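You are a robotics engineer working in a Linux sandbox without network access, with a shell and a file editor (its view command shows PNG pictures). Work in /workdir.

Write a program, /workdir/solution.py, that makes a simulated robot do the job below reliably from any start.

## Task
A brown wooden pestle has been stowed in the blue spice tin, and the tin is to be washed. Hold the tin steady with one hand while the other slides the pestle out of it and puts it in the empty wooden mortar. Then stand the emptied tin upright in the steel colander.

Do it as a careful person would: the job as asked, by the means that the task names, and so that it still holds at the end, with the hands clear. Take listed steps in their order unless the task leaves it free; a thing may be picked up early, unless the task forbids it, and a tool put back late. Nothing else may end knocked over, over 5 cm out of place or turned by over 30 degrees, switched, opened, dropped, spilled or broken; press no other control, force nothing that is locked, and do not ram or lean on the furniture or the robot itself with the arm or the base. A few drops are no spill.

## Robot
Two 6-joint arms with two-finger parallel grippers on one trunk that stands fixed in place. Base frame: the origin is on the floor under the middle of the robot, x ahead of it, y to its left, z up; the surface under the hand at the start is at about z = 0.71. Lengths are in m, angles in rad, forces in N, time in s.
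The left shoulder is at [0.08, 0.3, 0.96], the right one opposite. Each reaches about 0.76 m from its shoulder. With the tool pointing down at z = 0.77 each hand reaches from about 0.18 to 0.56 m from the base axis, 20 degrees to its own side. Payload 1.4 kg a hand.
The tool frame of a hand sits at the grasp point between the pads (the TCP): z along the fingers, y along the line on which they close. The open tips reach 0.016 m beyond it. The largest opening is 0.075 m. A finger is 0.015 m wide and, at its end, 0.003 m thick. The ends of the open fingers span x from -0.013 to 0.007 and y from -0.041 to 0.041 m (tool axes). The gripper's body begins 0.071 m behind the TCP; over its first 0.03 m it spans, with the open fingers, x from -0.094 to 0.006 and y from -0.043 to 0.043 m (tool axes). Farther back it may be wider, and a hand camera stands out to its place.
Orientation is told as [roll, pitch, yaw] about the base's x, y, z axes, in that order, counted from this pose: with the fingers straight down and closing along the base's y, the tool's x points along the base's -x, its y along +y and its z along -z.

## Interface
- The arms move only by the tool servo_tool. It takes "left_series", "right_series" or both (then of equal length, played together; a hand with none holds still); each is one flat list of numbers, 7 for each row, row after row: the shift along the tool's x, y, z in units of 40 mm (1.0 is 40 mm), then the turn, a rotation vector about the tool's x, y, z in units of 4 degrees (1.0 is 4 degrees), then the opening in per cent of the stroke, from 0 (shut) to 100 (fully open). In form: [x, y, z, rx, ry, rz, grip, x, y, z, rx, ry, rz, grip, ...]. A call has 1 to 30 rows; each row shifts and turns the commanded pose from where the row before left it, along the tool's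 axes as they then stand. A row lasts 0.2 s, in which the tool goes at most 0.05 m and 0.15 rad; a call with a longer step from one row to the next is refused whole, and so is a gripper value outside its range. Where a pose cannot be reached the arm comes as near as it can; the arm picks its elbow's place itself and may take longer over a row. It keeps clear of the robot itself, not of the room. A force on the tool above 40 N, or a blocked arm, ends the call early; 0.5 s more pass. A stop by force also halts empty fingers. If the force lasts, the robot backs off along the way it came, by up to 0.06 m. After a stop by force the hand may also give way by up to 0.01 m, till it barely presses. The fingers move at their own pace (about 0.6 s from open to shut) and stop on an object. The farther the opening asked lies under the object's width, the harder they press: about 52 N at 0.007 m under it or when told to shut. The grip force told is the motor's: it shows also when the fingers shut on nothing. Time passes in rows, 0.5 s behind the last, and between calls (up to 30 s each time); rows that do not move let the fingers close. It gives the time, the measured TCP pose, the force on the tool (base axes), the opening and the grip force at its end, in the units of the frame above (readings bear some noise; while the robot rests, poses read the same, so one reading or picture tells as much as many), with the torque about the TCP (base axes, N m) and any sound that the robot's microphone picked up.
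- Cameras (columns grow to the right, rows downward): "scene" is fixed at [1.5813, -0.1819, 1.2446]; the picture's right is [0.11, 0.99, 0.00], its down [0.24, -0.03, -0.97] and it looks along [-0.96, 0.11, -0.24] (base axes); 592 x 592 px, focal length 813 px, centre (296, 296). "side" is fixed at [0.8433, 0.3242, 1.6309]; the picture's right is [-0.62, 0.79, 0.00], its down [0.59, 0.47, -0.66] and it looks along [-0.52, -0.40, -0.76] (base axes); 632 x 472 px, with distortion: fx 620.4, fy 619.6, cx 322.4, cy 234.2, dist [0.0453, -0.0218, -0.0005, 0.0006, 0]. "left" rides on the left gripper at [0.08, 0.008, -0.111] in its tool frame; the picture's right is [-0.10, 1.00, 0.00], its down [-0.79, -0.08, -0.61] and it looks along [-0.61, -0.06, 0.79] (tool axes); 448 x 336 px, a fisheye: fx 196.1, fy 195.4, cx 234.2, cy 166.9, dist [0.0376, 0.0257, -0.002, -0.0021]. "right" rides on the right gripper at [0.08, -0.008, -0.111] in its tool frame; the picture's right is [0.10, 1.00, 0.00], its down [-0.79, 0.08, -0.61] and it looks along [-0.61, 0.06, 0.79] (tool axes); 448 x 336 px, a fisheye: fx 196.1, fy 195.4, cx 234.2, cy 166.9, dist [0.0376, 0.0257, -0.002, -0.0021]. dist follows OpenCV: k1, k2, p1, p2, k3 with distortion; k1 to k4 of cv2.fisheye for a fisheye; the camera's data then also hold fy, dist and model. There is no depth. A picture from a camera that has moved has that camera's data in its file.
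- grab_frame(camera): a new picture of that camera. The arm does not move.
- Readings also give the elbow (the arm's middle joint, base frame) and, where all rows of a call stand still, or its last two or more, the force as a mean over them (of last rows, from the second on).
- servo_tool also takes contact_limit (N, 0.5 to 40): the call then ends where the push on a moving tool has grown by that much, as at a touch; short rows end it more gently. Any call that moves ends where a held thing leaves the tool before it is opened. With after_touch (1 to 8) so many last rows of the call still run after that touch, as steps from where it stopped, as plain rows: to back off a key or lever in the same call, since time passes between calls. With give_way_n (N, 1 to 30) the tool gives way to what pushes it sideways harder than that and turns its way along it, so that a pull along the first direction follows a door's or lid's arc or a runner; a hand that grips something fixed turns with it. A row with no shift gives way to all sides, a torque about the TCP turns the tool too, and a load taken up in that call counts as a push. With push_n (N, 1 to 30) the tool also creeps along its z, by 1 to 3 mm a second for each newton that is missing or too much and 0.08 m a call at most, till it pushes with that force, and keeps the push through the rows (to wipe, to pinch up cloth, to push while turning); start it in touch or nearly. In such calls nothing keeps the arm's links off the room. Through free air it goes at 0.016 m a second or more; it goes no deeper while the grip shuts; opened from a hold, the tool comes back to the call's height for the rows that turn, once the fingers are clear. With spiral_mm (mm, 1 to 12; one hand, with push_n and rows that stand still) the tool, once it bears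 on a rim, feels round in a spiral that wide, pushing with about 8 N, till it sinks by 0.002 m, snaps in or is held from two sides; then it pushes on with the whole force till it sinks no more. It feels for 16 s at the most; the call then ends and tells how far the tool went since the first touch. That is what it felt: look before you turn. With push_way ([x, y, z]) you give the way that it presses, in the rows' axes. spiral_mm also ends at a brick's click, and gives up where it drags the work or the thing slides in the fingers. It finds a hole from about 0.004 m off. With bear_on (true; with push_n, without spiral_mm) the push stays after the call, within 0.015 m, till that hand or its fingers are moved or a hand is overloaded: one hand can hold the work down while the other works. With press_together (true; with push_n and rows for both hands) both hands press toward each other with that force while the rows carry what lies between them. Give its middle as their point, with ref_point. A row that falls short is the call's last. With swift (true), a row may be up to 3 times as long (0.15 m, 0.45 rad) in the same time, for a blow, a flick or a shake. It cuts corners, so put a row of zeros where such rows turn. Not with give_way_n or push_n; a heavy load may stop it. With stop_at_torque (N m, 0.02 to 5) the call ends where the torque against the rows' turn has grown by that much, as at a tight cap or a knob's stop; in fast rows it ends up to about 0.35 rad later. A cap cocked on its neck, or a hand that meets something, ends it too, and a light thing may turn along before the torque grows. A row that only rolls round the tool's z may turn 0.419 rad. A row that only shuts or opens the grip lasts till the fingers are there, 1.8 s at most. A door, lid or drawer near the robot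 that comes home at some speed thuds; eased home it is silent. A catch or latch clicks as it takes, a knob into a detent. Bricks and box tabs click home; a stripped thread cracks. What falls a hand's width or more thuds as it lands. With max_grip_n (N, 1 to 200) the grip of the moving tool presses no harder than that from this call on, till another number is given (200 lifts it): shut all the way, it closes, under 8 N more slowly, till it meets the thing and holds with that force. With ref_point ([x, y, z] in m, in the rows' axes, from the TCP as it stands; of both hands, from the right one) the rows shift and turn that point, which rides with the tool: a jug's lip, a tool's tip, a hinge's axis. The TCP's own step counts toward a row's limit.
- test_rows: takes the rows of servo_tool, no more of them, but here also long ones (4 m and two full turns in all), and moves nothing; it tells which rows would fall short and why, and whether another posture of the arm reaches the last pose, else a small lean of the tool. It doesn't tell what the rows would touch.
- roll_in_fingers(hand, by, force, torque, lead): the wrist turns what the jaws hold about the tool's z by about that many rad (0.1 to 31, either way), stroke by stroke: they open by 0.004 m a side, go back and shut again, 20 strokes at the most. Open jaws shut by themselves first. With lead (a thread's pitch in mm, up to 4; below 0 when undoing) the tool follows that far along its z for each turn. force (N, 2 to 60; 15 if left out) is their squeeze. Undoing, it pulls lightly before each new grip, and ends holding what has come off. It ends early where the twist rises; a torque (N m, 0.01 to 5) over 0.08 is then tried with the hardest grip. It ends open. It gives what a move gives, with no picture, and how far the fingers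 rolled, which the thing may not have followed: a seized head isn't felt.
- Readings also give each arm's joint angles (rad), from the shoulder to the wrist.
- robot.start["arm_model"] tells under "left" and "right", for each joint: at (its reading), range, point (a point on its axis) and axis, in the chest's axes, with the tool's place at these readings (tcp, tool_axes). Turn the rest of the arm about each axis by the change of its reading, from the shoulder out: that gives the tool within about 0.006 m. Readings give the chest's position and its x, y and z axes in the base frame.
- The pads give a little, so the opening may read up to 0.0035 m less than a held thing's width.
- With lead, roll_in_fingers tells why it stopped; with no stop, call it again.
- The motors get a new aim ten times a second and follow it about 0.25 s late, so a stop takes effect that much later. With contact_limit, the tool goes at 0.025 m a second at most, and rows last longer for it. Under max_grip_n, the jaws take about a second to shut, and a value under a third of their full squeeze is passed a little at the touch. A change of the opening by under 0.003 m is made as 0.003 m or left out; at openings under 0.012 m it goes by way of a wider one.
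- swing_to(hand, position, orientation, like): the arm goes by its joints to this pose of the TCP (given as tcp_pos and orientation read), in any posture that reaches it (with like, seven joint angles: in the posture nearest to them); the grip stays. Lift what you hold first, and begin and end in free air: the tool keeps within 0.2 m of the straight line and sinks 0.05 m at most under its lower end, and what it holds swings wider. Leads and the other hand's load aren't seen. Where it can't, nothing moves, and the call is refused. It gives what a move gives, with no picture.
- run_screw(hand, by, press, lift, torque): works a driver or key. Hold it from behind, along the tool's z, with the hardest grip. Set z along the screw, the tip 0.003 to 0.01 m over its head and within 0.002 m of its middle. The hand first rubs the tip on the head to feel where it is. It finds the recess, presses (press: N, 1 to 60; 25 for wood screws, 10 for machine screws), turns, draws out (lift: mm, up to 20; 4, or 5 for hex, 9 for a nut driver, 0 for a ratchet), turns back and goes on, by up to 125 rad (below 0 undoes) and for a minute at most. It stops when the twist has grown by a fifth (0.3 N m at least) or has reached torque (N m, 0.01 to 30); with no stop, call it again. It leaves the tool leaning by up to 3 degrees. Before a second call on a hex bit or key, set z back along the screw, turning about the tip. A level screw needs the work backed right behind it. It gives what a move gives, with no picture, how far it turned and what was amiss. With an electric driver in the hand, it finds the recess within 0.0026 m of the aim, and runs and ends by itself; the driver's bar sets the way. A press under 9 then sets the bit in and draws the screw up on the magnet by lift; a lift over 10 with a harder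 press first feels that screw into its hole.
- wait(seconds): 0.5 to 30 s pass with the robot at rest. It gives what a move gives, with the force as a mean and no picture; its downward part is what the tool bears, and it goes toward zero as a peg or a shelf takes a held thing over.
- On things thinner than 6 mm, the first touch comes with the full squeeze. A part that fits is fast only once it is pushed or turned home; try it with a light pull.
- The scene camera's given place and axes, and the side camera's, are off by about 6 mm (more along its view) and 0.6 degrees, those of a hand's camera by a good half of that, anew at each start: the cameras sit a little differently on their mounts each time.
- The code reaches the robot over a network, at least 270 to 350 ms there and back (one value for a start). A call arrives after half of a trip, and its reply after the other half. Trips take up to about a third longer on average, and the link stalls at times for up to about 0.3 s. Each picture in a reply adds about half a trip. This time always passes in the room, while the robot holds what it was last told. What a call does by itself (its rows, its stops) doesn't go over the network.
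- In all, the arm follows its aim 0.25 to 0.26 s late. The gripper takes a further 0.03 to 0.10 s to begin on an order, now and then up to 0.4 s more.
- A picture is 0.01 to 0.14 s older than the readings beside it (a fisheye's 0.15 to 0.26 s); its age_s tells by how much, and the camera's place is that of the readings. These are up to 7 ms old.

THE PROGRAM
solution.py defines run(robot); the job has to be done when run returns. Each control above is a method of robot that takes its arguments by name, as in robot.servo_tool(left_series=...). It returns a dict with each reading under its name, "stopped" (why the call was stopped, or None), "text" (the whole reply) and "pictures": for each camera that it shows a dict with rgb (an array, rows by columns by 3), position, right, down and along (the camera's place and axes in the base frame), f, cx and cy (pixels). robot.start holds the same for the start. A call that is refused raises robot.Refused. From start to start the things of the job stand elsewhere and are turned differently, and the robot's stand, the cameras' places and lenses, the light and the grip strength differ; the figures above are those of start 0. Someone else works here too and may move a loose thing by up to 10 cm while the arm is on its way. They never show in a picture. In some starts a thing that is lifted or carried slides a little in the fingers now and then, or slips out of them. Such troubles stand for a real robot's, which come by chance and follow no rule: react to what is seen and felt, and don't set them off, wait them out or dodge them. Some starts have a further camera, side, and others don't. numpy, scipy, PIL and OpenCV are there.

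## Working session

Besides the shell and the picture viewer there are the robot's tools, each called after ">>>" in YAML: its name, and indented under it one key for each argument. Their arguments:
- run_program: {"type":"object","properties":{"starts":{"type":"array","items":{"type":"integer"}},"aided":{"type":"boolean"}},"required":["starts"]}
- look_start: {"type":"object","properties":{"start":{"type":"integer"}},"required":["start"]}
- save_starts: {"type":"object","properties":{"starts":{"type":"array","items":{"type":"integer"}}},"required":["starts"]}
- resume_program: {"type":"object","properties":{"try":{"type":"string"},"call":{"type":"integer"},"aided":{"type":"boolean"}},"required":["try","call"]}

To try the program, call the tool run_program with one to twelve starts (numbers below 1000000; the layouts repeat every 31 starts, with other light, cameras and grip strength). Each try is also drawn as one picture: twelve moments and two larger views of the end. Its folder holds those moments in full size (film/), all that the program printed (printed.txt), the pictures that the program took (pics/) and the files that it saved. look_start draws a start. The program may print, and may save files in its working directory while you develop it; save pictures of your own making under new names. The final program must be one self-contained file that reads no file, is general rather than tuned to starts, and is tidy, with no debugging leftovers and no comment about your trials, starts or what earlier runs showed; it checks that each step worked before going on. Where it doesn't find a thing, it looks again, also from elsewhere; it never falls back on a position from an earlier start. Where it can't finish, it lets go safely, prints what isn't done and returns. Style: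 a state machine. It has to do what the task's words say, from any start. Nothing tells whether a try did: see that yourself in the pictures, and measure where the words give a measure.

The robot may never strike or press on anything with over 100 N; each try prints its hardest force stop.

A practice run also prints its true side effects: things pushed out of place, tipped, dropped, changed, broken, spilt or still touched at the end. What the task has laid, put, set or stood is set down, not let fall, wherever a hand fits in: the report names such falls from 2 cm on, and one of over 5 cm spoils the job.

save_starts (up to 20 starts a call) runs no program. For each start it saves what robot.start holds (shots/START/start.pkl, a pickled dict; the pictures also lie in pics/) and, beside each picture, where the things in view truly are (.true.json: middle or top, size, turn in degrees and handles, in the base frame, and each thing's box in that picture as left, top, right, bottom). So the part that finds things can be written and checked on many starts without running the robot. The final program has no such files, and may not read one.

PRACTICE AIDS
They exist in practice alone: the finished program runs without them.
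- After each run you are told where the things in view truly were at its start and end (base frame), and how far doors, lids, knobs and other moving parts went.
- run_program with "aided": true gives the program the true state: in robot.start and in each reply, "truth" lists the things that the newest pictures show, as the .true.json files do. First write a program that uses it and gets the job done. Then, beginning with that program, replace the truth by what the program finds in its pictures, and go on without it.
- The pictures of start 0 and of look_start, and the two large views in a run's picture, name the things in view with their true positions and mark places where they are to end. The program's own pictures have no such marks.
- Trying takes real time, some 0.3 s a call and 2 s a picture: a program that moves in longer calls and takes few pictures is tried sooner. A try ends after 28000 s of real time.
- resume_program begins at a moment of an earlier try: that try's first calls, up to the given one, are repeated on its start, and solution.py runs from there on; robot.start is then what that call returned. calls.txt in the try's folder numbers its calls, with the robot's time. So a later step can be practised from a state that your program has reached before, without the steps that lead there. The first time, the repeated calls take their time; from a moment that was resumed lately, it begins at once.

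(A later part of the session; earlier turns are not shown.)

```bash
cd /workdir; cat > summ.py <<'E'
import json,pickle,glob,sys,os
import numpy as np
for s in sorted(int(x) for x in os.listdir('shots')):
    d=pickle.load(open(f'shots/{s}/start.pkl','rb'))
    th={}
    for f in glob.glob(f'shots/{s}/pics/*.true.json'):
        for t in json.load(open(f))['things']: th[t['name']]=t
    tin=[t for n,t in th.items() if n.endswith(' tin')]
    o=f"{s:2d} {'S' if 'side' in d['pictures'] else '-'} ch{d['chest position']} "
    for t in tin+[th.get(n) for n in('wooden pestle','wooden mortar','colander')]:
        if t is None: o+=' None';continue
        o+=f"| {t['name'][-6:]} {t['centre'][:2]} {t['size']} {t['foot_top_z']} y{t['yaw']} t{t['tilt']}"
    print(o)
    print('     ',d['left_tcp_pos'],d['right_tcp_pos'],np.round(d['pictures']['scene']['position'],2),d['pictures']['scene']['f'],d['pictures']['scene']['rgb'].shape,sorted(th))
E
python3 summ.py
```

```text
 0 S ch[-0.0001, -0.0, 0.9601] | se tin [0.54, -0.045] [0.072, 0.072, 0.16] [0.71, 0.87] y-90.0 t0| pestle [0.54, -0.045] [0.046, 0.045, 0.224] [0.714, 0.938] y-90.0 t0| mortar [0.514, -0.242] [0.156, 0.152, 0.103] [0.71, 0.813] y46.0 t0| lander [0.443, 0.179] [0.3, 0.236, 0.125] [0.71, 0.835] y-178.0 t0
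      [0.3979, 0.3, 0.8853] [0.398, -0.2998, 0.8847] [ 1.58 -0.18  1.24] 813.3 (592, 592, 3) ['anise tin', 'bottle cap', 'clay pot', 'colander', 'fish sauce bottle', 'jar lid', 'salt jar', 'sugar jar', 'tin lid', 'wind guard', 'wooden mortar', 'wooden pestle']
 1 S ch[-0.0001, -0.0001, 0.9602] | se tin [0.674, 0.0] [0.072, 0.072, 0.16] [0.71, 0.87] y-90.0 t0| pestle [0.674, 0.0] [0.046, 0.045, 0.224] [0.714, 0.938] y-90.0 t0| mortar [0.611, -0.189] [0.156, 0.152, 0.103] [0.71, 0.813] y62.0 t0| lander [0.511, 0.244] [0.3, 0.236, 0.125] [0.71, 0.835] y-99.0 t0
      [0.3999, 0.3001, 0.8856] [0.3981, -0.3001, 0.8845] [ 1.23 -0.34  1.24] 724.8 (592, 592, 3) ['anise tin', 'clay pot', 'colander', 'tin lid', 'wind guard', 'wooden mortar', 'wooden pestle']
 2 S ch[-0.0001, -0.0001, 0.9601] | se tin [0.59, -0.062] [0.072, 0.072, 0.16] [0.71, 0.87] y-90.0 t0| pestle [0.59, -0.062] [0.046, 0.045, 0.224] [0.714, 0.938] y-90.0 t0| mortar [0.63, -0.314] [0.156, 0.152, 0.103] [0.71, 0.813] y-4.0 t0| lander [0.486, 0.251] [0.3, 0.236, 0.125] [0.71, 0.835] y-161.0 t0
      [0.3079, 0.3021, 1.033] [0.2339, -0.139, 1.034] [0.97 0.74 1.28] 566.2 (592, 592, 3) ['anise tin', 'colander', 'wooden mortar', 'wooden pestle']
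 3 S ch[-0.0, 0.0, 0.96] | se tin [0.662, -0.05] [0.072, 0.072, 0.16] [0.71, 0.87] y-90.0 t0| pestle [0.662, -0.05] [0.046, 0.045, 0.224] [0.714, 0.938] y-90.0 t0| mortar [0.591, -0.285] [0.156, 0.152, 0.103] [0.71, 0.813] y0.0 t0| lander [0.622, 0.18] [0.3, 0.236, 0.125] [0.71, 0.835] y-90.0 t0
      [0.3997, 0.2982, 0.8856] [0.3984, -0.3028, 0.8847] [1.11 0.56 1.2 ] 636.8 (592, 592, 3) ['anise tin', 'colander', 'tin lid', 'wooden mortar', 'wooden pestle']
 4 S ch[-0.0, 0.0001, 0.9599] | se tin [0.56, 0.0] [0.072, 0.072, 0.16] [0.71, 0.87] y-90.0 t0| pestle [0.56, 0.0] [0.046, 0.045, 0.224] [0.714, 0.938] y-90.0 t0| mortar [0.601, -0.299] [0.156, 0.152, 0.103] [0.71, 0.813] y-128.0 t0| lander [0.477, 0.236] [0.3, 0.236, 0.125] [0.71, 0.835] y104.0 t0
      [0.3971, 0.2999, 0.8851] [0.398, -0.2995, 0.8845] [1.3  0.34 1.26] 498.4 (592, 592, 3) ['anise tin', 'bottle cap', 'clay pot', 'colander', 'fish sauce bottle', 'jar lid', 'salt jar', 'sugar jar', 'tin lid', 'wind guard', 'wooden mortar', 'wooden pestle']
 5 S ch[0.0001, -0.0001, 0.9599] | se tin [0.63, 0.0] [0.072, 0.072, 0.16] [0.71, 0.87] y-90.0 t0| pestle [0.63, 0.0] [0.046, 0.045, 0.224] [0.714, 0.938] y-90.0 t0| mortar [0.613, -0.217] [0.156, 0.152, 0.103] [0.71, 0.813] y99.0 t0| lander [0.488, 0.232] [0.3, 0.236, 0.125] [0.71, 0.835] y2.0 t0
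      [0.3987, 0.3004, 0.8857] [0.3979, -0.2997, 0.8844] [ 1.13 -0.54  1.12] 696.6 (592, 592, 3) ['anise tin', 'clay pot', 'colander', 'tin lid', 'wind guard', 'wooden mortar', 'wooden pestle']
 6 S ch[0.0001, -0.0003, 0.9601] | se tin [0.54, -0.093] [0.072, 0.072, 0.16] [0.71, 0.87] y-90.0 t0| pestle [0.54, -0.093] [0.046, 0.045, 0.224] [0.714, 0.938] y-90.0 t0| mortar [0.506, -0.252] [0.156, 0.152, 0.103] [0.71, 0.813] y2.0 t0| lander [0.452, 0.215] [0.3, 0.236, 0.125] [0.71, 0.835] y-68.0 t0
      [0.3058, 0.3002, 1.0337] [0.2329, -0.1404, 1.0341] [-0.1  -0.64  1.2 ] 579.5 (592, 592, 3) ['anise tin', 'colander', 'wooden mortar', 'wooden pestle']
 7 S ch[0.0, -0.0001, 0.96] | se tin [0.636, 0.0] [0.072, 0.072, 0.16] [0.71, 0.87] y-90.0 t0| pestle [0.636, 0.0] [0.046, 0.045, 0.224] [0.714, 0.938] y-90.0 t0| mortar [0.492, -0.195] [0.156, 0.152, 0.103] [0.71, 0.813] y126.0 t0| lander [0.499, 0.331] [0.3, 0.236, 0.125] [0.71, 0.835] y136.0 t0
      [0.3975, 0.2973, 0.8844] [0.3983, -0.2994, 0.8836] [1.34 0.16 1.2 ] 534.4 (592, 592, 3) ['anise tin', 'clay pot', 'colander', 'tin lid', 'wind guard', 'wooden mortar', 'wooden pestle']
 8 S ch[0.0, 0.0001, 0.96] | se tin [0.64, -0.108] [0.072, 0.072, 0.16] [0.71, 0.87] y-90.0 t0| pestle [0.64, -0.108] [0.046, 0.045, 0.224] [0.714, 0.938] y-90.0 t0| mortar [0.511, -0.277] [0.156, 0.152, 0.103] [0.71, 0.813] y58.0 t0| lander [0.575, 0.113] [0.3, 0.236, 0.125] [0.71, 0.835] y96.0 t0
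      [0.3059, 0.2999, 1.0336] [0.2258, -0.1504, 1.0343] [1.16 0.81 1.45] 813.3 (592, 592, 3) ['anise tin', 'colander', 'wooden mortar', 'wooden pestle']
 9 S ch[0.0, 0.0001, 0.96] | se tin [0.676, 0.0] [0.072, 0.072, 0.16] [0.71, 0.87] y-90.0 t0| pestle [0.676, 0.0] [0.046, 0.045, 0.224] [0.714, 0.938] y-90.0 t0| mortar [0.723, -0.307] [0.156, 0.152, 0.103] [0.71, 0.813] y179.0 t0| lander [0.594, 0.256] [0.3, 0.236, 0.125] [0.71, 0.835] y-81.0 t0
      [0.3965, 0.3009, 0.887] [0.3978, -0.3026, 0.8844] [ 0.79 -0.83  1.29] 611.6 (592, 592, 3) ['anise tin', 'clay pot', 'colander', 'tin lid', 'wind guard', 'wooden mortar', 'wooden pestle']
10 S ch[-0.0, -0.0001, 0.9599] | se tin [0.554, 0.0] [0.072, 0.072, 0.16] [0.71, 0.87] y-90.0 t0| pestle [0.554, 0.0] [0.046, 0.045, 0.224] [0.714, 0.938] y-90.0 t0| mortar [0.517, -0.148] [0.156, 0.152, 0.103] [0.71, 0.813] y11.0 t0| lander [0.514, 0.23] [0.3, 0.236, 0.125] [0.71, 0.835] y-90.0 t0
      [0.2358, 0.1396, 1.0344] [0.3973, -0.3006, 0.8841] [0.61 0.79 1.23] 697.5 (592, 592, 3) ['anise tin', 'bottle cap', 'clay pot', 'colander', 'fish sauce bottle', 'jar lid', 'salt jar', 'sugar jar', 'tin lid', 'wind guard', 'wooden mortar', 'wooden pestle']
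11 S ch[-0.0001, 0.0002, 0.96] | se tin [0.54, -0.024] [0.072, 0.072, 0.16] [0.71, 0.87] y-90.0 t0| pestle [0.54, -0.024] [0.046, 0.045, 0.224] [0.714, 0.938] y-90.0 t0| mortar [0.586, -0.261] [0.156, 0.152, 0.103] [0.71, 0.813] y71.0 t0| lander [0.45, 0.175] [0.3, 0.236, 0.125] [0.71, 0.835] y-5.0 t0
      [0.3973, 0.3001, 0.8848] [0.2391, -0.1356, 1.0374] [ 0.22 -0.87  1.12] 615.9 (592, 592, 3) ['anise tin', 'colander', 'wooden mortar', 'wooden pestle']
12 S ch[0.0001, 0.0001, 0.9601] | se tin [0.609, 0.0] [0.072, 0.072, 0.16] [0.71, 0.87] y-90.0 t0| pestle [0.609, 0.0] [0.046, 0.045, 0.224] [0.714, 0.938] y-90.0 t0| mortar [0.657, -0.336] [0.156, 0.152, 0.103] [0.71, 0.813] y-45.0 t0| lander [0.544, 0.359] [0.3, 0.236, 0.125] [0.71, 0.835] y-91.0 t0
      [0.3977, 0.3014, 0.8851] [0.3967, -0.2995, 0.8842] [ 1.31 -1.04  1.21] 813.3 (592, 592, 3) ['anise tin', 'bottle cap', 'colander', 'tin lid', 'wooden mortar', 'wooden pestle']
13 S ch[0.0, 0.0, 0.9601] | se tin [0.591, 0.0] [0.072, 0.072, 0.16] [0.71, 0.87] y-90.0 t0| pestle [0.591, 0.0] [0.046, 0.045, 0.224] [0.714, 0.938] y-90.0 t0| mortar [0.561, -0.197] [0.156, 0.152, 0.103] [0.71, 0.813] y0.0 t0| lander [0.472, 0.251] [0.3, 0.236, 0.125] [0.71, 0.835] y-170.0 t0
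      [0.398, 0.3028, 0.8861] [0.3987, -0.303, 0.885] [1.57 0.07 1.35] 813.3 (592, 592, 3) ['anise tin', 'bottle cap', 'clay pot', 'colander', 'fish sauce bottle', 'jar lid', 'sugar jar', 'tin lid', 'wind guard', 'wooden mortar', 'wooden pestle']
14 S ch[-0.0001, -0.0, 0.96] | se tin [0.507, 0.0] [0.072, 0.072, 0.16] [0.71, 0.87] y-90.0 t0| pestle [0.507, 0.0] [0.046, 0.045, 0.224] [0.714, 0.938] y-90.0 t0| mortar [0.479, -0.184] [0.156, 0.152, 0.103] [0.71, 0.813] y140.0 t0| lander [0.467, 0.23] [0.3, 0.236, 0.125] [0.71, 0.835] y-90.0 t0
      [0.3996, 0.2992, 0.8861] [0.3938, -0.3023, 0.8844] [ 1.17 -0.15  1.28] 662.0 (592, 592, 3) ['anise tin', 'bottle cap', 'clay pot', 'colander', 'fish sauce bottle', 'jar lid', 'salt jar', 'sugar jar', 'tin lid', 'wind guard', 'wooden mortar', 'wooden pestle']
15 S ch[-0.0, -0.0002, 0.9599] | se tin [0.453, 0.05] [0.072, 0.072, 0.16] [0.71, 0.87] y-90.0 t0| pestle [0.453, 0.05] [0.046, 0.045, 0.224] [0.714, 0.938] y-90.0 t0| mortar [0.528, -0.134] [0.156, 0.152, 0.103] [0.71, 0.813] y-178.0 t0| lander [0.395, 0.267] [0.3, 0.236, 0.125] [0.71, 0.835] y90.0 t0
      [0.2315, 0.1426, 1.0349] [0.3975, -0.2997, 0.8847] [0.02 0.76 1.25] 648.2 (592, 592, 3) ['anise tin', 'bottle cap', 'clay pot', 'colander', 'fish sauce bottle', 'gas stove', 'jar lid', 'salt jar', 'sugar jar', 'tin lid', 'wind guard', 'wooden mortar', 'wooden pestle']
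16 S ch[0.0, 0.0001, 0.9601] | se tin [0.64, -0.153] [0.072, 0.072, 0.16] [0.71, 0.87] y-90.0 t0| pestle [0.64, -0.153] [0.046, 0.045, 0.224] [0.714, 0.938] y-90.0 t0| mortar [0.586, -0.385] [0.156, 0.152, 0.103] [0.71, 0.813] y118.0 t0| lander [0.583, 0.078] [0.3, 0.236, 0.125] [0.71, 0.835] y85.0 t0
      [0.306, 0.2985, 1.0329] [0.2664, -0.1989, 1.0342] [ 0.02 -0.85  1.19] 564.4 (592, 592, 3) ['anise tin', 'colander', 'wooden mortar', 'wooden pestle']
17 S ch[0.0, -0.0001, 0.96] | se tin [0.501, 0.0] [0.072, 0.072, 0.16] [0.71, 0.87] y-90.0 t0| pestle [0.501, 0.0] [0.046, 0.045, 0.224] [0.714, 0.938] y-90.0 t0| mortar [0.456, -0.205] [0.156, 0.152, 0.103] [0.71, 0.813] y-154.0 t0| lander [0.4, 0.26] [0.3, 0.236, 0.125] [0.71, 0.835] y87.0 t0
      [0.396, 0.3021, 0.8858] [0.3975, -0.3, 0.8845] [ 0.7  -0.71  1.26] 620.3 (592, 592, 3) ['anise tin', 'bottle cap', 'clay pot', 'colander', 'fish sauce bottle', 'jar lid', 'salt jar', 'sugar jar', 'tin lid', 'wind guard', 'wooden mortar', 'wooden pestle']
18 S ch[-0.0, 0.0002, 0.9602] | se tin [0.59, -0.045] [0.072, 0.072, 0.16] [0.71, 0.87] y-90.0 t0| pestle [0.59, -0.045] [0.046, 0.045, 0.224] [0.714, 0.938] y-90.0 t0| mortar [0.625, -0.352] [0.156, 0.152, 0.103] [0.71, 0.813] y-101.0 t0| lander [0.529, 0.312] [0.3, 0.236, 0.125] [0.71, 0.835] y95.0 t0
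      [0.3933, 0.3006, 0.8888] [0.3982, -0.2995, 0.8843] [0.61 1.29 1.3 ] 813.3 (592, 592, 3) ['anise tin', 'bottle cap', 'clay pot', 'colander', 'fish sauce bottle', 'jar lid', 'sugar jar', 'tin lid', 'wind guard', 'wooden mortar', 'wooden pestle']
19 S ch[-0.0001, -0.0, 0.96] | se tin [0.476, 0.0] [0.072, 0.072, 0.16] [0.71, 0.87] y-90.0 t0| pestle [0.476, 0.0] [0.046, 0.045, 0.224] [0.714, 0.938] y-90.0 t0| mortar [0.508, -0.176] [0.156, 0.152, 0.103] [0.71, 0.813] y17.0 t0| lander [0.436, 0.23] [0.3, 0.236, 0.125] [0.71, 0.835] y-90.0 t0
      [0.3994, 0.2979, 0.885] [0.3984, -0.3008, 0.8845] [1.23 0.07 1.11] 571.3 (592, 592, 3) ['anise tin', 'bottle cap', 'clay pot', 'colander', 'fish sauce bottle', 'jar lid', 'salt jar', 'sugar jar', 'tin lid', 'wind guard', 'wooden mortar', 'wooden pestle']
20 S ch[0.0, -0.0, 0.9599] | se tin [0.6, 0.0] [0.072, 0.072, 0.16] [0.71, 0.87] y-90.0 t0| pestle [0.6, 0.0] [0.046, 0.045, 0.224] [0.714, 0.938] y-90.0 t0| mortar [0.629, -0.225] [0.156, 0.152, 0.103] [0.71, 0.813] y-134.0 t0| lander [0.49, 0.333] [0.3, 0.236, 0.125] [0.71, 0.835] y-21.0 t0
      [0.3972, 0.3033, 0.8855] [0.3971, -0.3026, 0.8845] [1.38 0.22 1.28] 510.3 (592, 592, 3) ['anise tin', 'bottle cap', 'clay pot', 'colander', 'jar lid', 'tin lid', 'wind guard', 'wooden mortar', 'wooden pestle']
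21 S ch[-0.0, -0.0001, 0.9601] | se tin [0.64, -0.159] [0.072, 0.072, 0.16] [0.71, 0.87] y-90.0 t0| pestle [0.64, -0.159] [0.046, 0.045, 0.224] [0.714, 0.938] y-90.0 t0| mortar [0.503, -0.36] [0.156, 0.152, 0.103] [0.71, 0.813] y91.0 t0| lander [0.551, 0.134] [0.3, 0.236, 0.125] [0.71, 0.835] y67.0 t0
      [0.3989, 0.2997, 0.8854] [0.3972, -0.2997, 0.8843] [1.04 0.59 1.11] 624.3 (592, 592, 3) ['anise tin', 'colander', 'tin lid', 'wooden mortar', 'wooden pestle']
22 S ch[0.0002, 0.0001, 0.96] | se tin [0.64, -0.085] [0.072, 0.072, 0.16] [0.71, 0.87] y-90.0 t0| pestle [0.64, -0.085] [0.046, 0.045, 0.224] [0.714, 0.938] y-90.0 t0| mortar [0.694, -0.398] [0.156, 0.152, 0.103] [0.71, 0.813] y-69.0 t0| lander [0.534, 0.235] [0.3, 0.236, 0.125] [0.71, 0.835] y128.0 t0
      [0.3969, 0.3016, 0.8861] [0.3971, -0.303, 0.8847] [ 1.18 -0.77  1.15] 693.6 (592, 592, 3) ['anise tin', 'colander', 'tin lid', 'wind guard', 'wooden mortar', 'wooden pestle']
23 S ch[-0.0001, -0.0001, 0.96] | se tin [0.59, -0.018] [0.072, 0.072, 0.16] [0.71, 0.87] y-90.0 t0| pestle [0.59, -0.018] [0.046, 0.045, 0.224] [0.714, 0.938] y-90.0 t0| mortar [0.511, -0.283] [0.156, 0.152, 0.103] [0.71, 0.813] y-176.0 t0| lander [0.55, 0.212] [0.3, 0.236, 0.125] [0.71, 0.835] y-90.0 t0
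      [0.3967, 0.303, 0.8853] [0.3978, -0.3024, 0.8845] [1.64 0.06 1.24] 772.6 (592, 592, 3) ['anise tin', 'bottle cap', 'clay pot', 'colander', 'fish sauce bottle', 'gas stove', 'jar lid', 'sugar jar', 'tin lid', 'wind guard', 'wooden mortar', 'wooden pestle']
24 S ch[0.0001, 0.0, 0.96] | se tin [0.596, 0.0] [0.072, 0.072, 0.16] [0.71, 0.87] y-90.0 t0| pestle [0.596, 0.0] [0.046, 0.045, 0.224] [0.714, 0.938] y-90.0 t0| mortar [0.567, -0.228] [0.156, 0.152, 0.103] [0.71, 0.813] y123.0 t0| lander [0.437, 0.302] [0.3, 0.236, 0.125] [0.71, 0.835] y-126.0 t0
      [0.396, 0.3022, 0.8875] [0.3979, -0.2999, 0.8846] [1.38 0.81 1.47] 692.8 (592, 592, 3) ['anise tin', 'bottle cap', 'clay pot', 'colander', 'fish sauce bottle', 'jar lid', 'sugar jar', 'tin lid', 'wind guard', 'wooden mortar', 'wooden pestle']
25 S ch[-0.0, 0.0, 0.9599] | se tin [0.519, 0.05] [0.072, 0.072, 0.16] [0.71, 0.87] y-90.0 t0| pestle [0.519, 0.05] [0.046, 0.045, 0.224] [0.714, 0.938] y-90.0 t0| mortar [0.598, -0.224] [0.156, 0.152, 0.103] [0.71, 0.813] y-82.0 t0| lander [0.467, 0.39] [0.3, 0.236, 0.125] [0.71, 0.835] y-90.0 t0
      [0.3964, 0.2997, 0.8848] [0.3987, -0.3029, 0.8845] [1.36 0.35 1.13] 476.6 (592, 592, 3) ['anise tin', 'bottle cap', 'clay pot', 'colander', 'fish sauce bottle', 'gas stove', 'jar lid', 'salt jar', 'sugar jar', 'tin lid', 'wind guard', 'wooden mortar', 'wooden pestle']
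26 S ch[-0.0001, -0.0, 0.9597] | se tin [0.59, -0.067] [0.072, 0.072, 0.16] [0.71, 0.87] y-90.0 t0| pestle [0.59, -0.067] [0.046, 0.045, 0.224] [0.714, 0.938] y-90.0 t0| mortar [0.55, -0.307] [0.156, 0.152, 0.103] [0.71, 0.813] y79.0 t0| lander [0.502, 0.212] [0.3, 0.236, 0.125] [0.71, 0.835] y90.0 t0
      [0.3973, 0.3001, 0.8856] [0.3981, -0.3002, 0.8849] [1.28 0.1  1.27] 532.9 (592, 592, 3) ['anise tin', 'bottle cap', 'clay pot', 'colander', 'jar lid', 'sugar jar', 'tin lid', 'wind guard', 'wooden mortar', 'wooden pestle']
27 S ch[0.0, -0.0001, 0.9601] | se tin [0.574, -0.05] [0.072, 0.072, 0.16] [0.71, 0.87] y-90.0 t0| pestle [0.574, -0.05] [0.046, 0.045, 0.224] [0.714, 0.938] y-90.0 t0| mortar [0.556, -0.252] [0.156, 0.152, 0.103] [0.71, 0.813] y-151.0 t0| lander [0.456, 0.266] [0.3, 0.236, 0.125] [0.71, 0.835] y140.0 t0
      [0.3938, 0.2993, 0.8892] [0.3983, -0.2998, 0.8844] [0.79 0.84 1.31] 634.3 (592, 592, 3) ['anise tin', 'bottle cap', 'colander', 'fish sauce bottle', 'jar lid', 'salt jar', 'sugar jar', 'tin lid', 'wooden mortar', 'wooden pestle']
28 S ch[0.0001, 0.0, 0.96] | se tin [0.59, -0.095] [0.072, 0.072, 0.16] [0.71, 0.87] y-90.0 t0| pestle [0.59, -0.095] [0.046, 0.045, 0.224] [0.714, 0.938] y-90.0 t0| mortar [0.643, -0.349] [0.156, 0.152, 0.103] [0.71, 0.813] y62.0 t0| lander [0.468, 0.172] [0.3, 0.236, 0.125] [0.71, 0.835] y171.0 t0
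      [0.3063, 0.2996, 1.0335] [0.2322, -0.142, 1.0346] [ 0.62 -0.97  1.19] 734.3 (592, 592, 3) ['anise tin', 'colander', 'wooden mortar', 'wooden pestle']
29 S ch[0.0001, -0.0001, 0.96] | se tin [0.59, -0.073] [0.072, 0.072, 0.16] [0.71, 0.87] y-90.0 t0| pestle [0.59, -0.073] [0.046, 0.045, 0.224] [0.714, 0.938] y-90.0 t0| mortar [0.62, -0.209] [0.156, 0.152, 0.103] [0.71, 0.813] y173.0 t0| lander [0.49, 0.208] [0.3, 0.236, 0.125] [0.71, 0.835] y102.0 t0
      [0.3976, 0.3009, 0.8861] [0.3981, -0.2999, 0.8848] [ 1.28 -0.06  1.31] 650.8 (592, 592, 3) ['anise tin', 'bottle cap', 'clay pot', 'colander', 'jar lid', 'sugar jar', 'tin lid', 'wind guard', 'wooden mortar', 'wooden pestle']
30 S ch[-0.0, 0.0001, 0.96] | se tin [0.59, -0.015] [0.072, 0.072, 0.16] [0.71, 0.87] y-90.0 t0| pestle [0.59, -0.015] [0.046, 0.045, 0.224] [0.714, 0.938] y-90.0 t0| mortar [0.654, -0.189] [0.156, 0.152, 0.103] [0.71, 0.813] y174.0 t0| lander [0.548, 0.273] [0.3, 0.236, 0.125] [0.71, 0.835] y-89.0 t0
      [0.3984, 0.3006, 0.8856] [0.3986, -0.3028, 0.8846] [0.48 0.92 1.13] 759.5 (592, 592, 3) ['anise tin', 'bottle cap', 'clay pot', 'colander', 'fish sauce bottle', 'gas stove', 'jar lid', 'sugar jar', 'tin lid', 'wind guard', 'wooden mortar', 'wooden pestle']
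31 S ch[0.0001, -0.0001, 0.9599] | se tin [0.54, -0.045] [0.072, 0.072, 0.16] [0.71, 0.87] y-90.0 t0| pestle [0.54, -0.045] [0.046, 0.045, 0.224] [0.714, 0.938] y-90.0 t0| mortar [0.514, -0.242] [0.156, 0.152, 0.103] [0.71, 0.813] y46.0 t0| lander [0.443, 0.179] [0.3, 0.236, 0.125] [0.71, 0.835] y-178.0 t0
      [0.3057, 0.2999, 1.0334] [0.2354, -0.1353, 1.0349] [0.76 0.74 1.18] 683.4 (592, 592, 3) ['anise tin', 'colander', 'wooden mortar', 'wooden pestle']
32 S ch[-0.0001, 0.0001, 0.9599] | se tin [0.674, 0.0] [0.072, 0.072, 0.16] [0.71, 0.87] y-90.0 t0| pestle [0.674, 0.0] [0.046, 0.045, 0.224] [0.714, 0.938] y-90.0 t0| mortar [0.611, -0.189] [0.156, 0.152, 0.103] [0.71, 0.813] y62.0 t0| lander [0.511, 0.244] [0.3, 0.236, 0.125] [0.71, 0.835] y-99.0 t0
      [0.3995, 0.2995, 0.885] [0.398, -0.3023, 0.8846] [0.71 0.84 1.32] 753.7 (592, 592, 3) ['anise tin', 'clay pot', 'colander', 'tin lid', 'wind guard', 'wooden mortar', 'wooden pestle']
33 S ch[0.0001, -0.0001, 0.9601] | se tin [0.59, -0.062] [0.072, 0.072, 0.16] [0.71, 0.87] y-90.0 t0| pestle [0.59, -0.062] [0.046, 0.045, 0.224] [0.714, 0.938] y-90.0 t0| mortar [0.63, -0.314] [0.156, 0.152, 0.103] [0.71, 0.813] y-4.0 t0| lander [0.486, 0.251] [0.3, 0.236, 0.125] [0.71, 0.835] y-161.0 t0
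      [0.3994, 0.3029, 0.8861] [0.3949, -0.3026, 0.8848] [0.9  0.83 1.13] 583.6 (592, 592, 3) ['anise tin', 'bottle cap', 'clay pot', 'colander', 'jar lid', 'sugar jar', 'tin lid', 'wind guard', 'wooden mortar', 'wooden pestle']
34 S ch[-0.0001, 0.0002, 0.9601] | se tin [0.662, -0.05] [0.072, 0.072, 0.16] [0.71, 0.87] y-90.0 t0| pestle [0.662, -0.05] [0.046, 0.045, 0.224] [0.714, 0.938] y-90.0 t0| mortar [0.591, -0.285] [0.156, 0.152, 0.103] [0.71, 0.813] y0.0 t0| lander [0.622, 0.18] [0.3, 0.236, 0.125] [0.71, 0.835] y-90.0 t0
      [0.312, 0.3006, 1.0329] [0.2327, -0.1442, 1.0347] [ 0.52 -0.82  1.29] 655.1 (592, 592, 3) ['anise tin', 'colander', 'wooden mortar', 'wooden pestle']
35 S ch[0.0, -0.0001, 0.9601] | se tin [0.56, 0.0] [0.072, 0.072, 0.16] [0.71, 0.87] y-90.0 t0| pestle [0.56, 0.0] [0.046, 0.045, 0.224] [0.714, 0.938] y-90.0 t0| mortar [0.601, -0.299] [0.156, 0.152, 0.103] [0.71, 0.813] y-128.0 t0| lander [0.477, 0.236] [0.3, 0.236, 0.125] [0.71, 0.835] y104.0 t0
      [0.3972, 0.3022, 0.8854] [0.3979, -0.3029, 0.8843] [1.38 0.88 1.21] 711.8 (592, 592, 3) ['anise tin', 'bottle cap', 'clay pot', 'colander', 'fish sauce bottle', 'jar lid', 'salt jar', 'sugar jar', 'tin lid', 'wind guard', 'wooden mortar', 'wooden pestle']
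36 S ch[0.0002, -0.0, 0.9601] | se tin [0.63, 0.0] [0.072, 0.072, 0.16] [0.71, 0.87] y-90.0 t0| pestle [0.63, 0.0] [0.046, 0.045, 0.224] [0.714, 0.938] y-90.0 t0| mortar [0.613, -0.217] [0.156, 0.152, 0.103] [0.71, 0.813] y99.0 t0| lander [0.488, 0.232] [0.3, 0.236, 0.125] [0.71, 0.835] y2.0 t0
      [0.3987, 0.3028, 0.886] [0.3978, -0.3011, 0.8846] [ 1.3  -0.15  1.2 ] 684.5 (592, 592, 3) ['anise tin', 'clay pot', 'colander', 'tin lid', 'wind guard', 'wooden mortar', 'wooden pestle']
37 S ch[-0.0002, 0.0, 0.9601] | se tin [0.54, -0.093] [0.072, 0.072, 0.16] [0.71, 0.87] y-90.0 t0| pestle [0.54, -0.093] [0.046, 0.045, 0.224] [0.714, 0.938] y-90.0 t0| mortar [0.506, -0.252] [0.156, 0.152, 0.103] [0.71, 0.813] y2.0 t0| lander [0.452, 0.215] [0.3, 0.236, 0.125] [0.71, 0.835] y-68.0 t0
      [0.3978, 0.3027, 0.8856] [0.3965, -0.303, 0.8845] [1.2  0.19 1.32] 623.8 (592, 592, 3) ['anise tin', 'bottle cap', 'colander', 'fish sauce bottle', 'jar lid', 'salt jar', 'sugar jar', 'tin lid', 'wooden mortar', 'wooden pestle']
38 S ch[-0.0001, 0.0002, 0.9601] | se tin [0.636, 0.0] [0.072, 0.072, 0.16] [0.71, 0.87] y-90.0 t0| pestle [0.636, 0.0] [0.046, 0.045, 0.224] [0.714, 0.938] y-90.0 t0| mortar [0.492, -0.195] [0.156, 0.152, 0.103] [0.71, 0.813] y126.0 t0| lander [0.499, 0.331] [0.3, 0.236, 0.125] [0.71, 0.835] y136.0 t0
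      [0.3975, 0.2988, 0.8843] [0.3983, -0.2995, 0.8839] [ 0.84 -0.68  1.19] 670.7 (592, 592, 3) ['anise tin', 'clay pot', 'colander', 'tin lid', 'wind guard', 'wooden mortar', 'wooden pestle']
39 S ch[0.0, -0.0, 0.9601] | se tin [0.64, -0.108] [0.072, 0.072, 0.16] [0.71, 0.87] y-90.0 t0| pestle [0.64, -0.108] [0.046, 0.045, 0.224] [0.714, 0.938] y-90.0 t0| mortar [0.511, -0.277] [0.156, 0.152, 0.103] [0.71, 0.813] y58.0 t0| lander [0.575, 0.113] [0.3, 0.236, 0.125] [0.71, 0.835] y96.0 t0
      [0.3062, 0.2996, 1.0334] [0.2627, -0.2052, 1.034] [1.02 0.6  1.11] 583.7 (592, 592, 3) ['anise tin', 'colander', 'wooden mortar', 'wooden pestle']
```

```bash
cd /workdir; mkdir -p dev; cat > dev/mont.py <<'E'
import sys,cv2,numpy as np
def mont(files,cols,w,out,labels=None):
    ims=[]
    for i,f in enumerate(files):
        im=cv2.imread(f) if isinstance(f,str) else f
        h=int(im.shape[0]*w/im.shape[1]); im=cv2.resize(im,(w,h),interpolation=cv2.INTER_AREA if w<im.shape[1] else cv2.INTER_CUBIC)
        if labels: cv2.putText(im,str(labels[i]),(3,15),0,0.5,(0,0,0),3);cv2.putText(im,str(labels[i]),(3,15),0,0.5,(0,255,255),1)
        ims.append(im)
    H=max(i.shape[0] for i in ims)
    ims=[np.pad(i,((0,H-i.shape[0]),(0,0),(0,0))) for i in ims]
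    while len(ims)%cols: ims.append(ims[0]*0)
    cv2.imwrite(out,np.vstack([np.hstack(ims[i:i+cols]) for i in range(0,len(ims),cols)]))
if __name__=='__main__':
    out,cols,w=sys.argv[1],int(sys.argv[2]),int(sys.argv[3])
    mont(sys.argv[4:],cols,w,out,[f[-28:] for f in sys.argv[4:]])
E
python3 dev/mont.py dev/m1.png 4 400 $(for i in $(seq 1 16); do echo shots/$i/pics/000_scene.png; done)
python3 dev/mont.py dev/m2.png 4 400 $(for i in $(seq 1 16); do echo shots/$i/pics/000_side.png; done)
```

```text
(no output)
```

View /workdir/dev/m1.png

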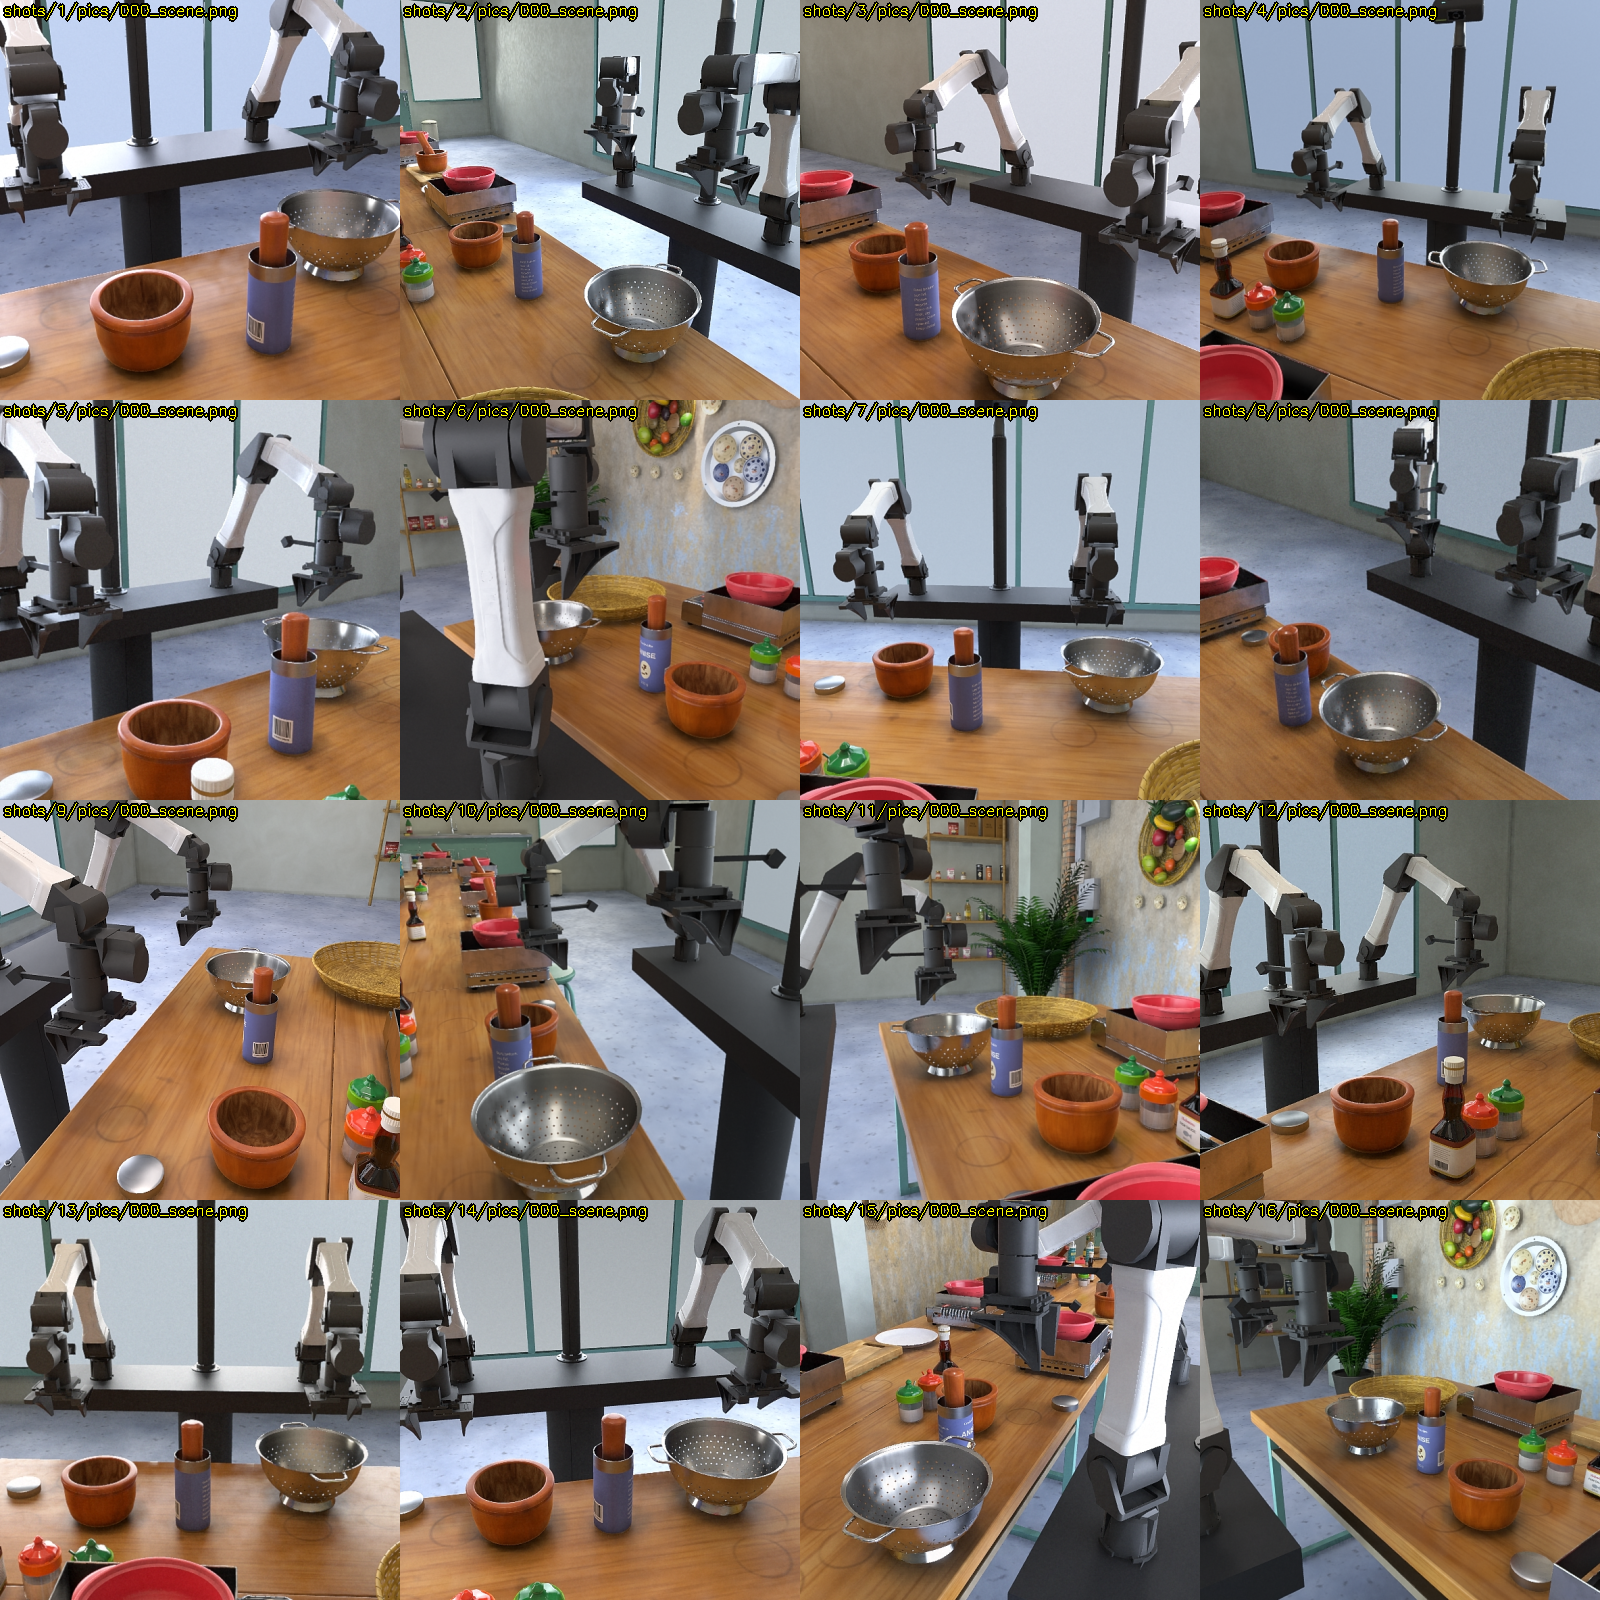

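View /workdir/dev/m2.png

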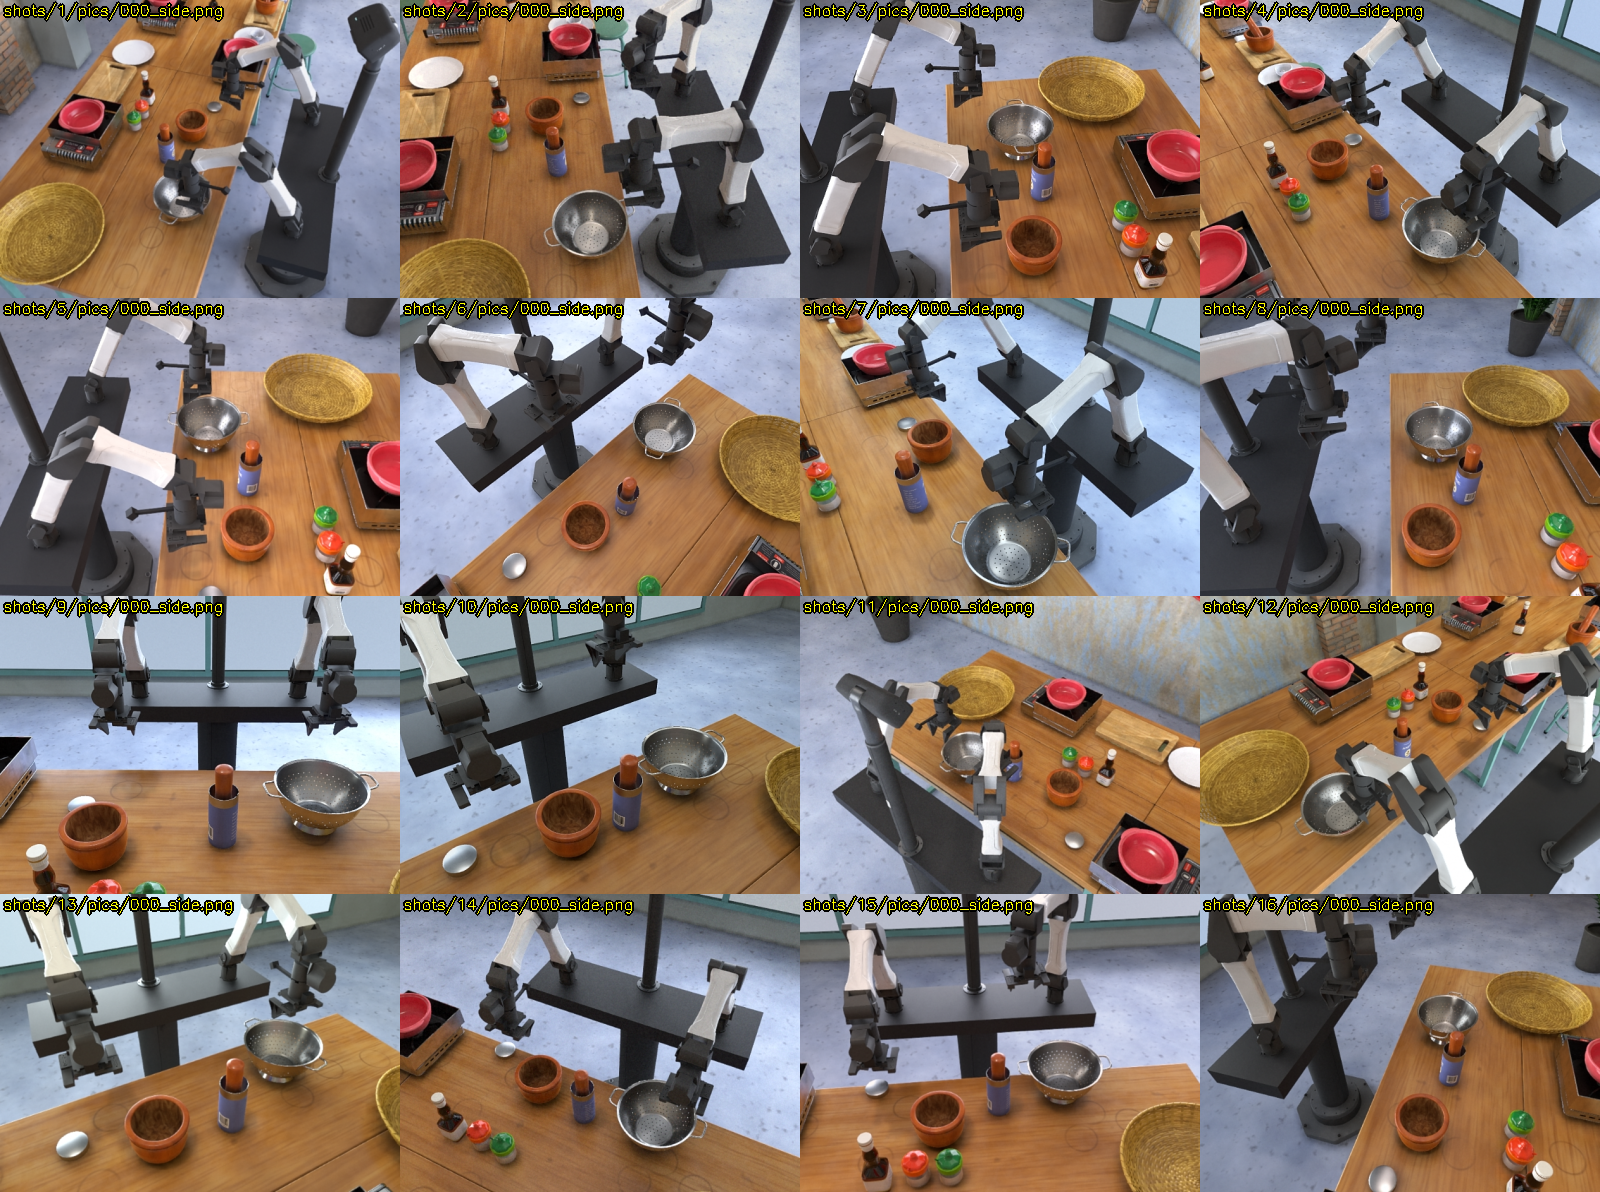

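```bash
cd /workdir; python3 - <<'E'
import cv2,sys
sys.path.insert(0,'dev')
from mont import mont
def crop(s,c,x0,y0,w): return cv2.imread(f'shots/{s}/pics/000_{c}.png')[y0:y0+w,x0:x0+w]
mont([crop(10,'scene',330,0,260),crop(9,'scene',20,150,260),crop(15,'scene',230,20,260),crop(11,'scene',0,50,260),crop(1,'scene',110,300,260),crop(3,'scene',210,330,262)],3,520,'dev/m1.png')
E
python3 dev/mont.py dev/m2.png 3 500 shots/{2,8,6}/pics/000_left.png shots/{2,8,6}/pics/000_right.png
```

```text
(no output)
```

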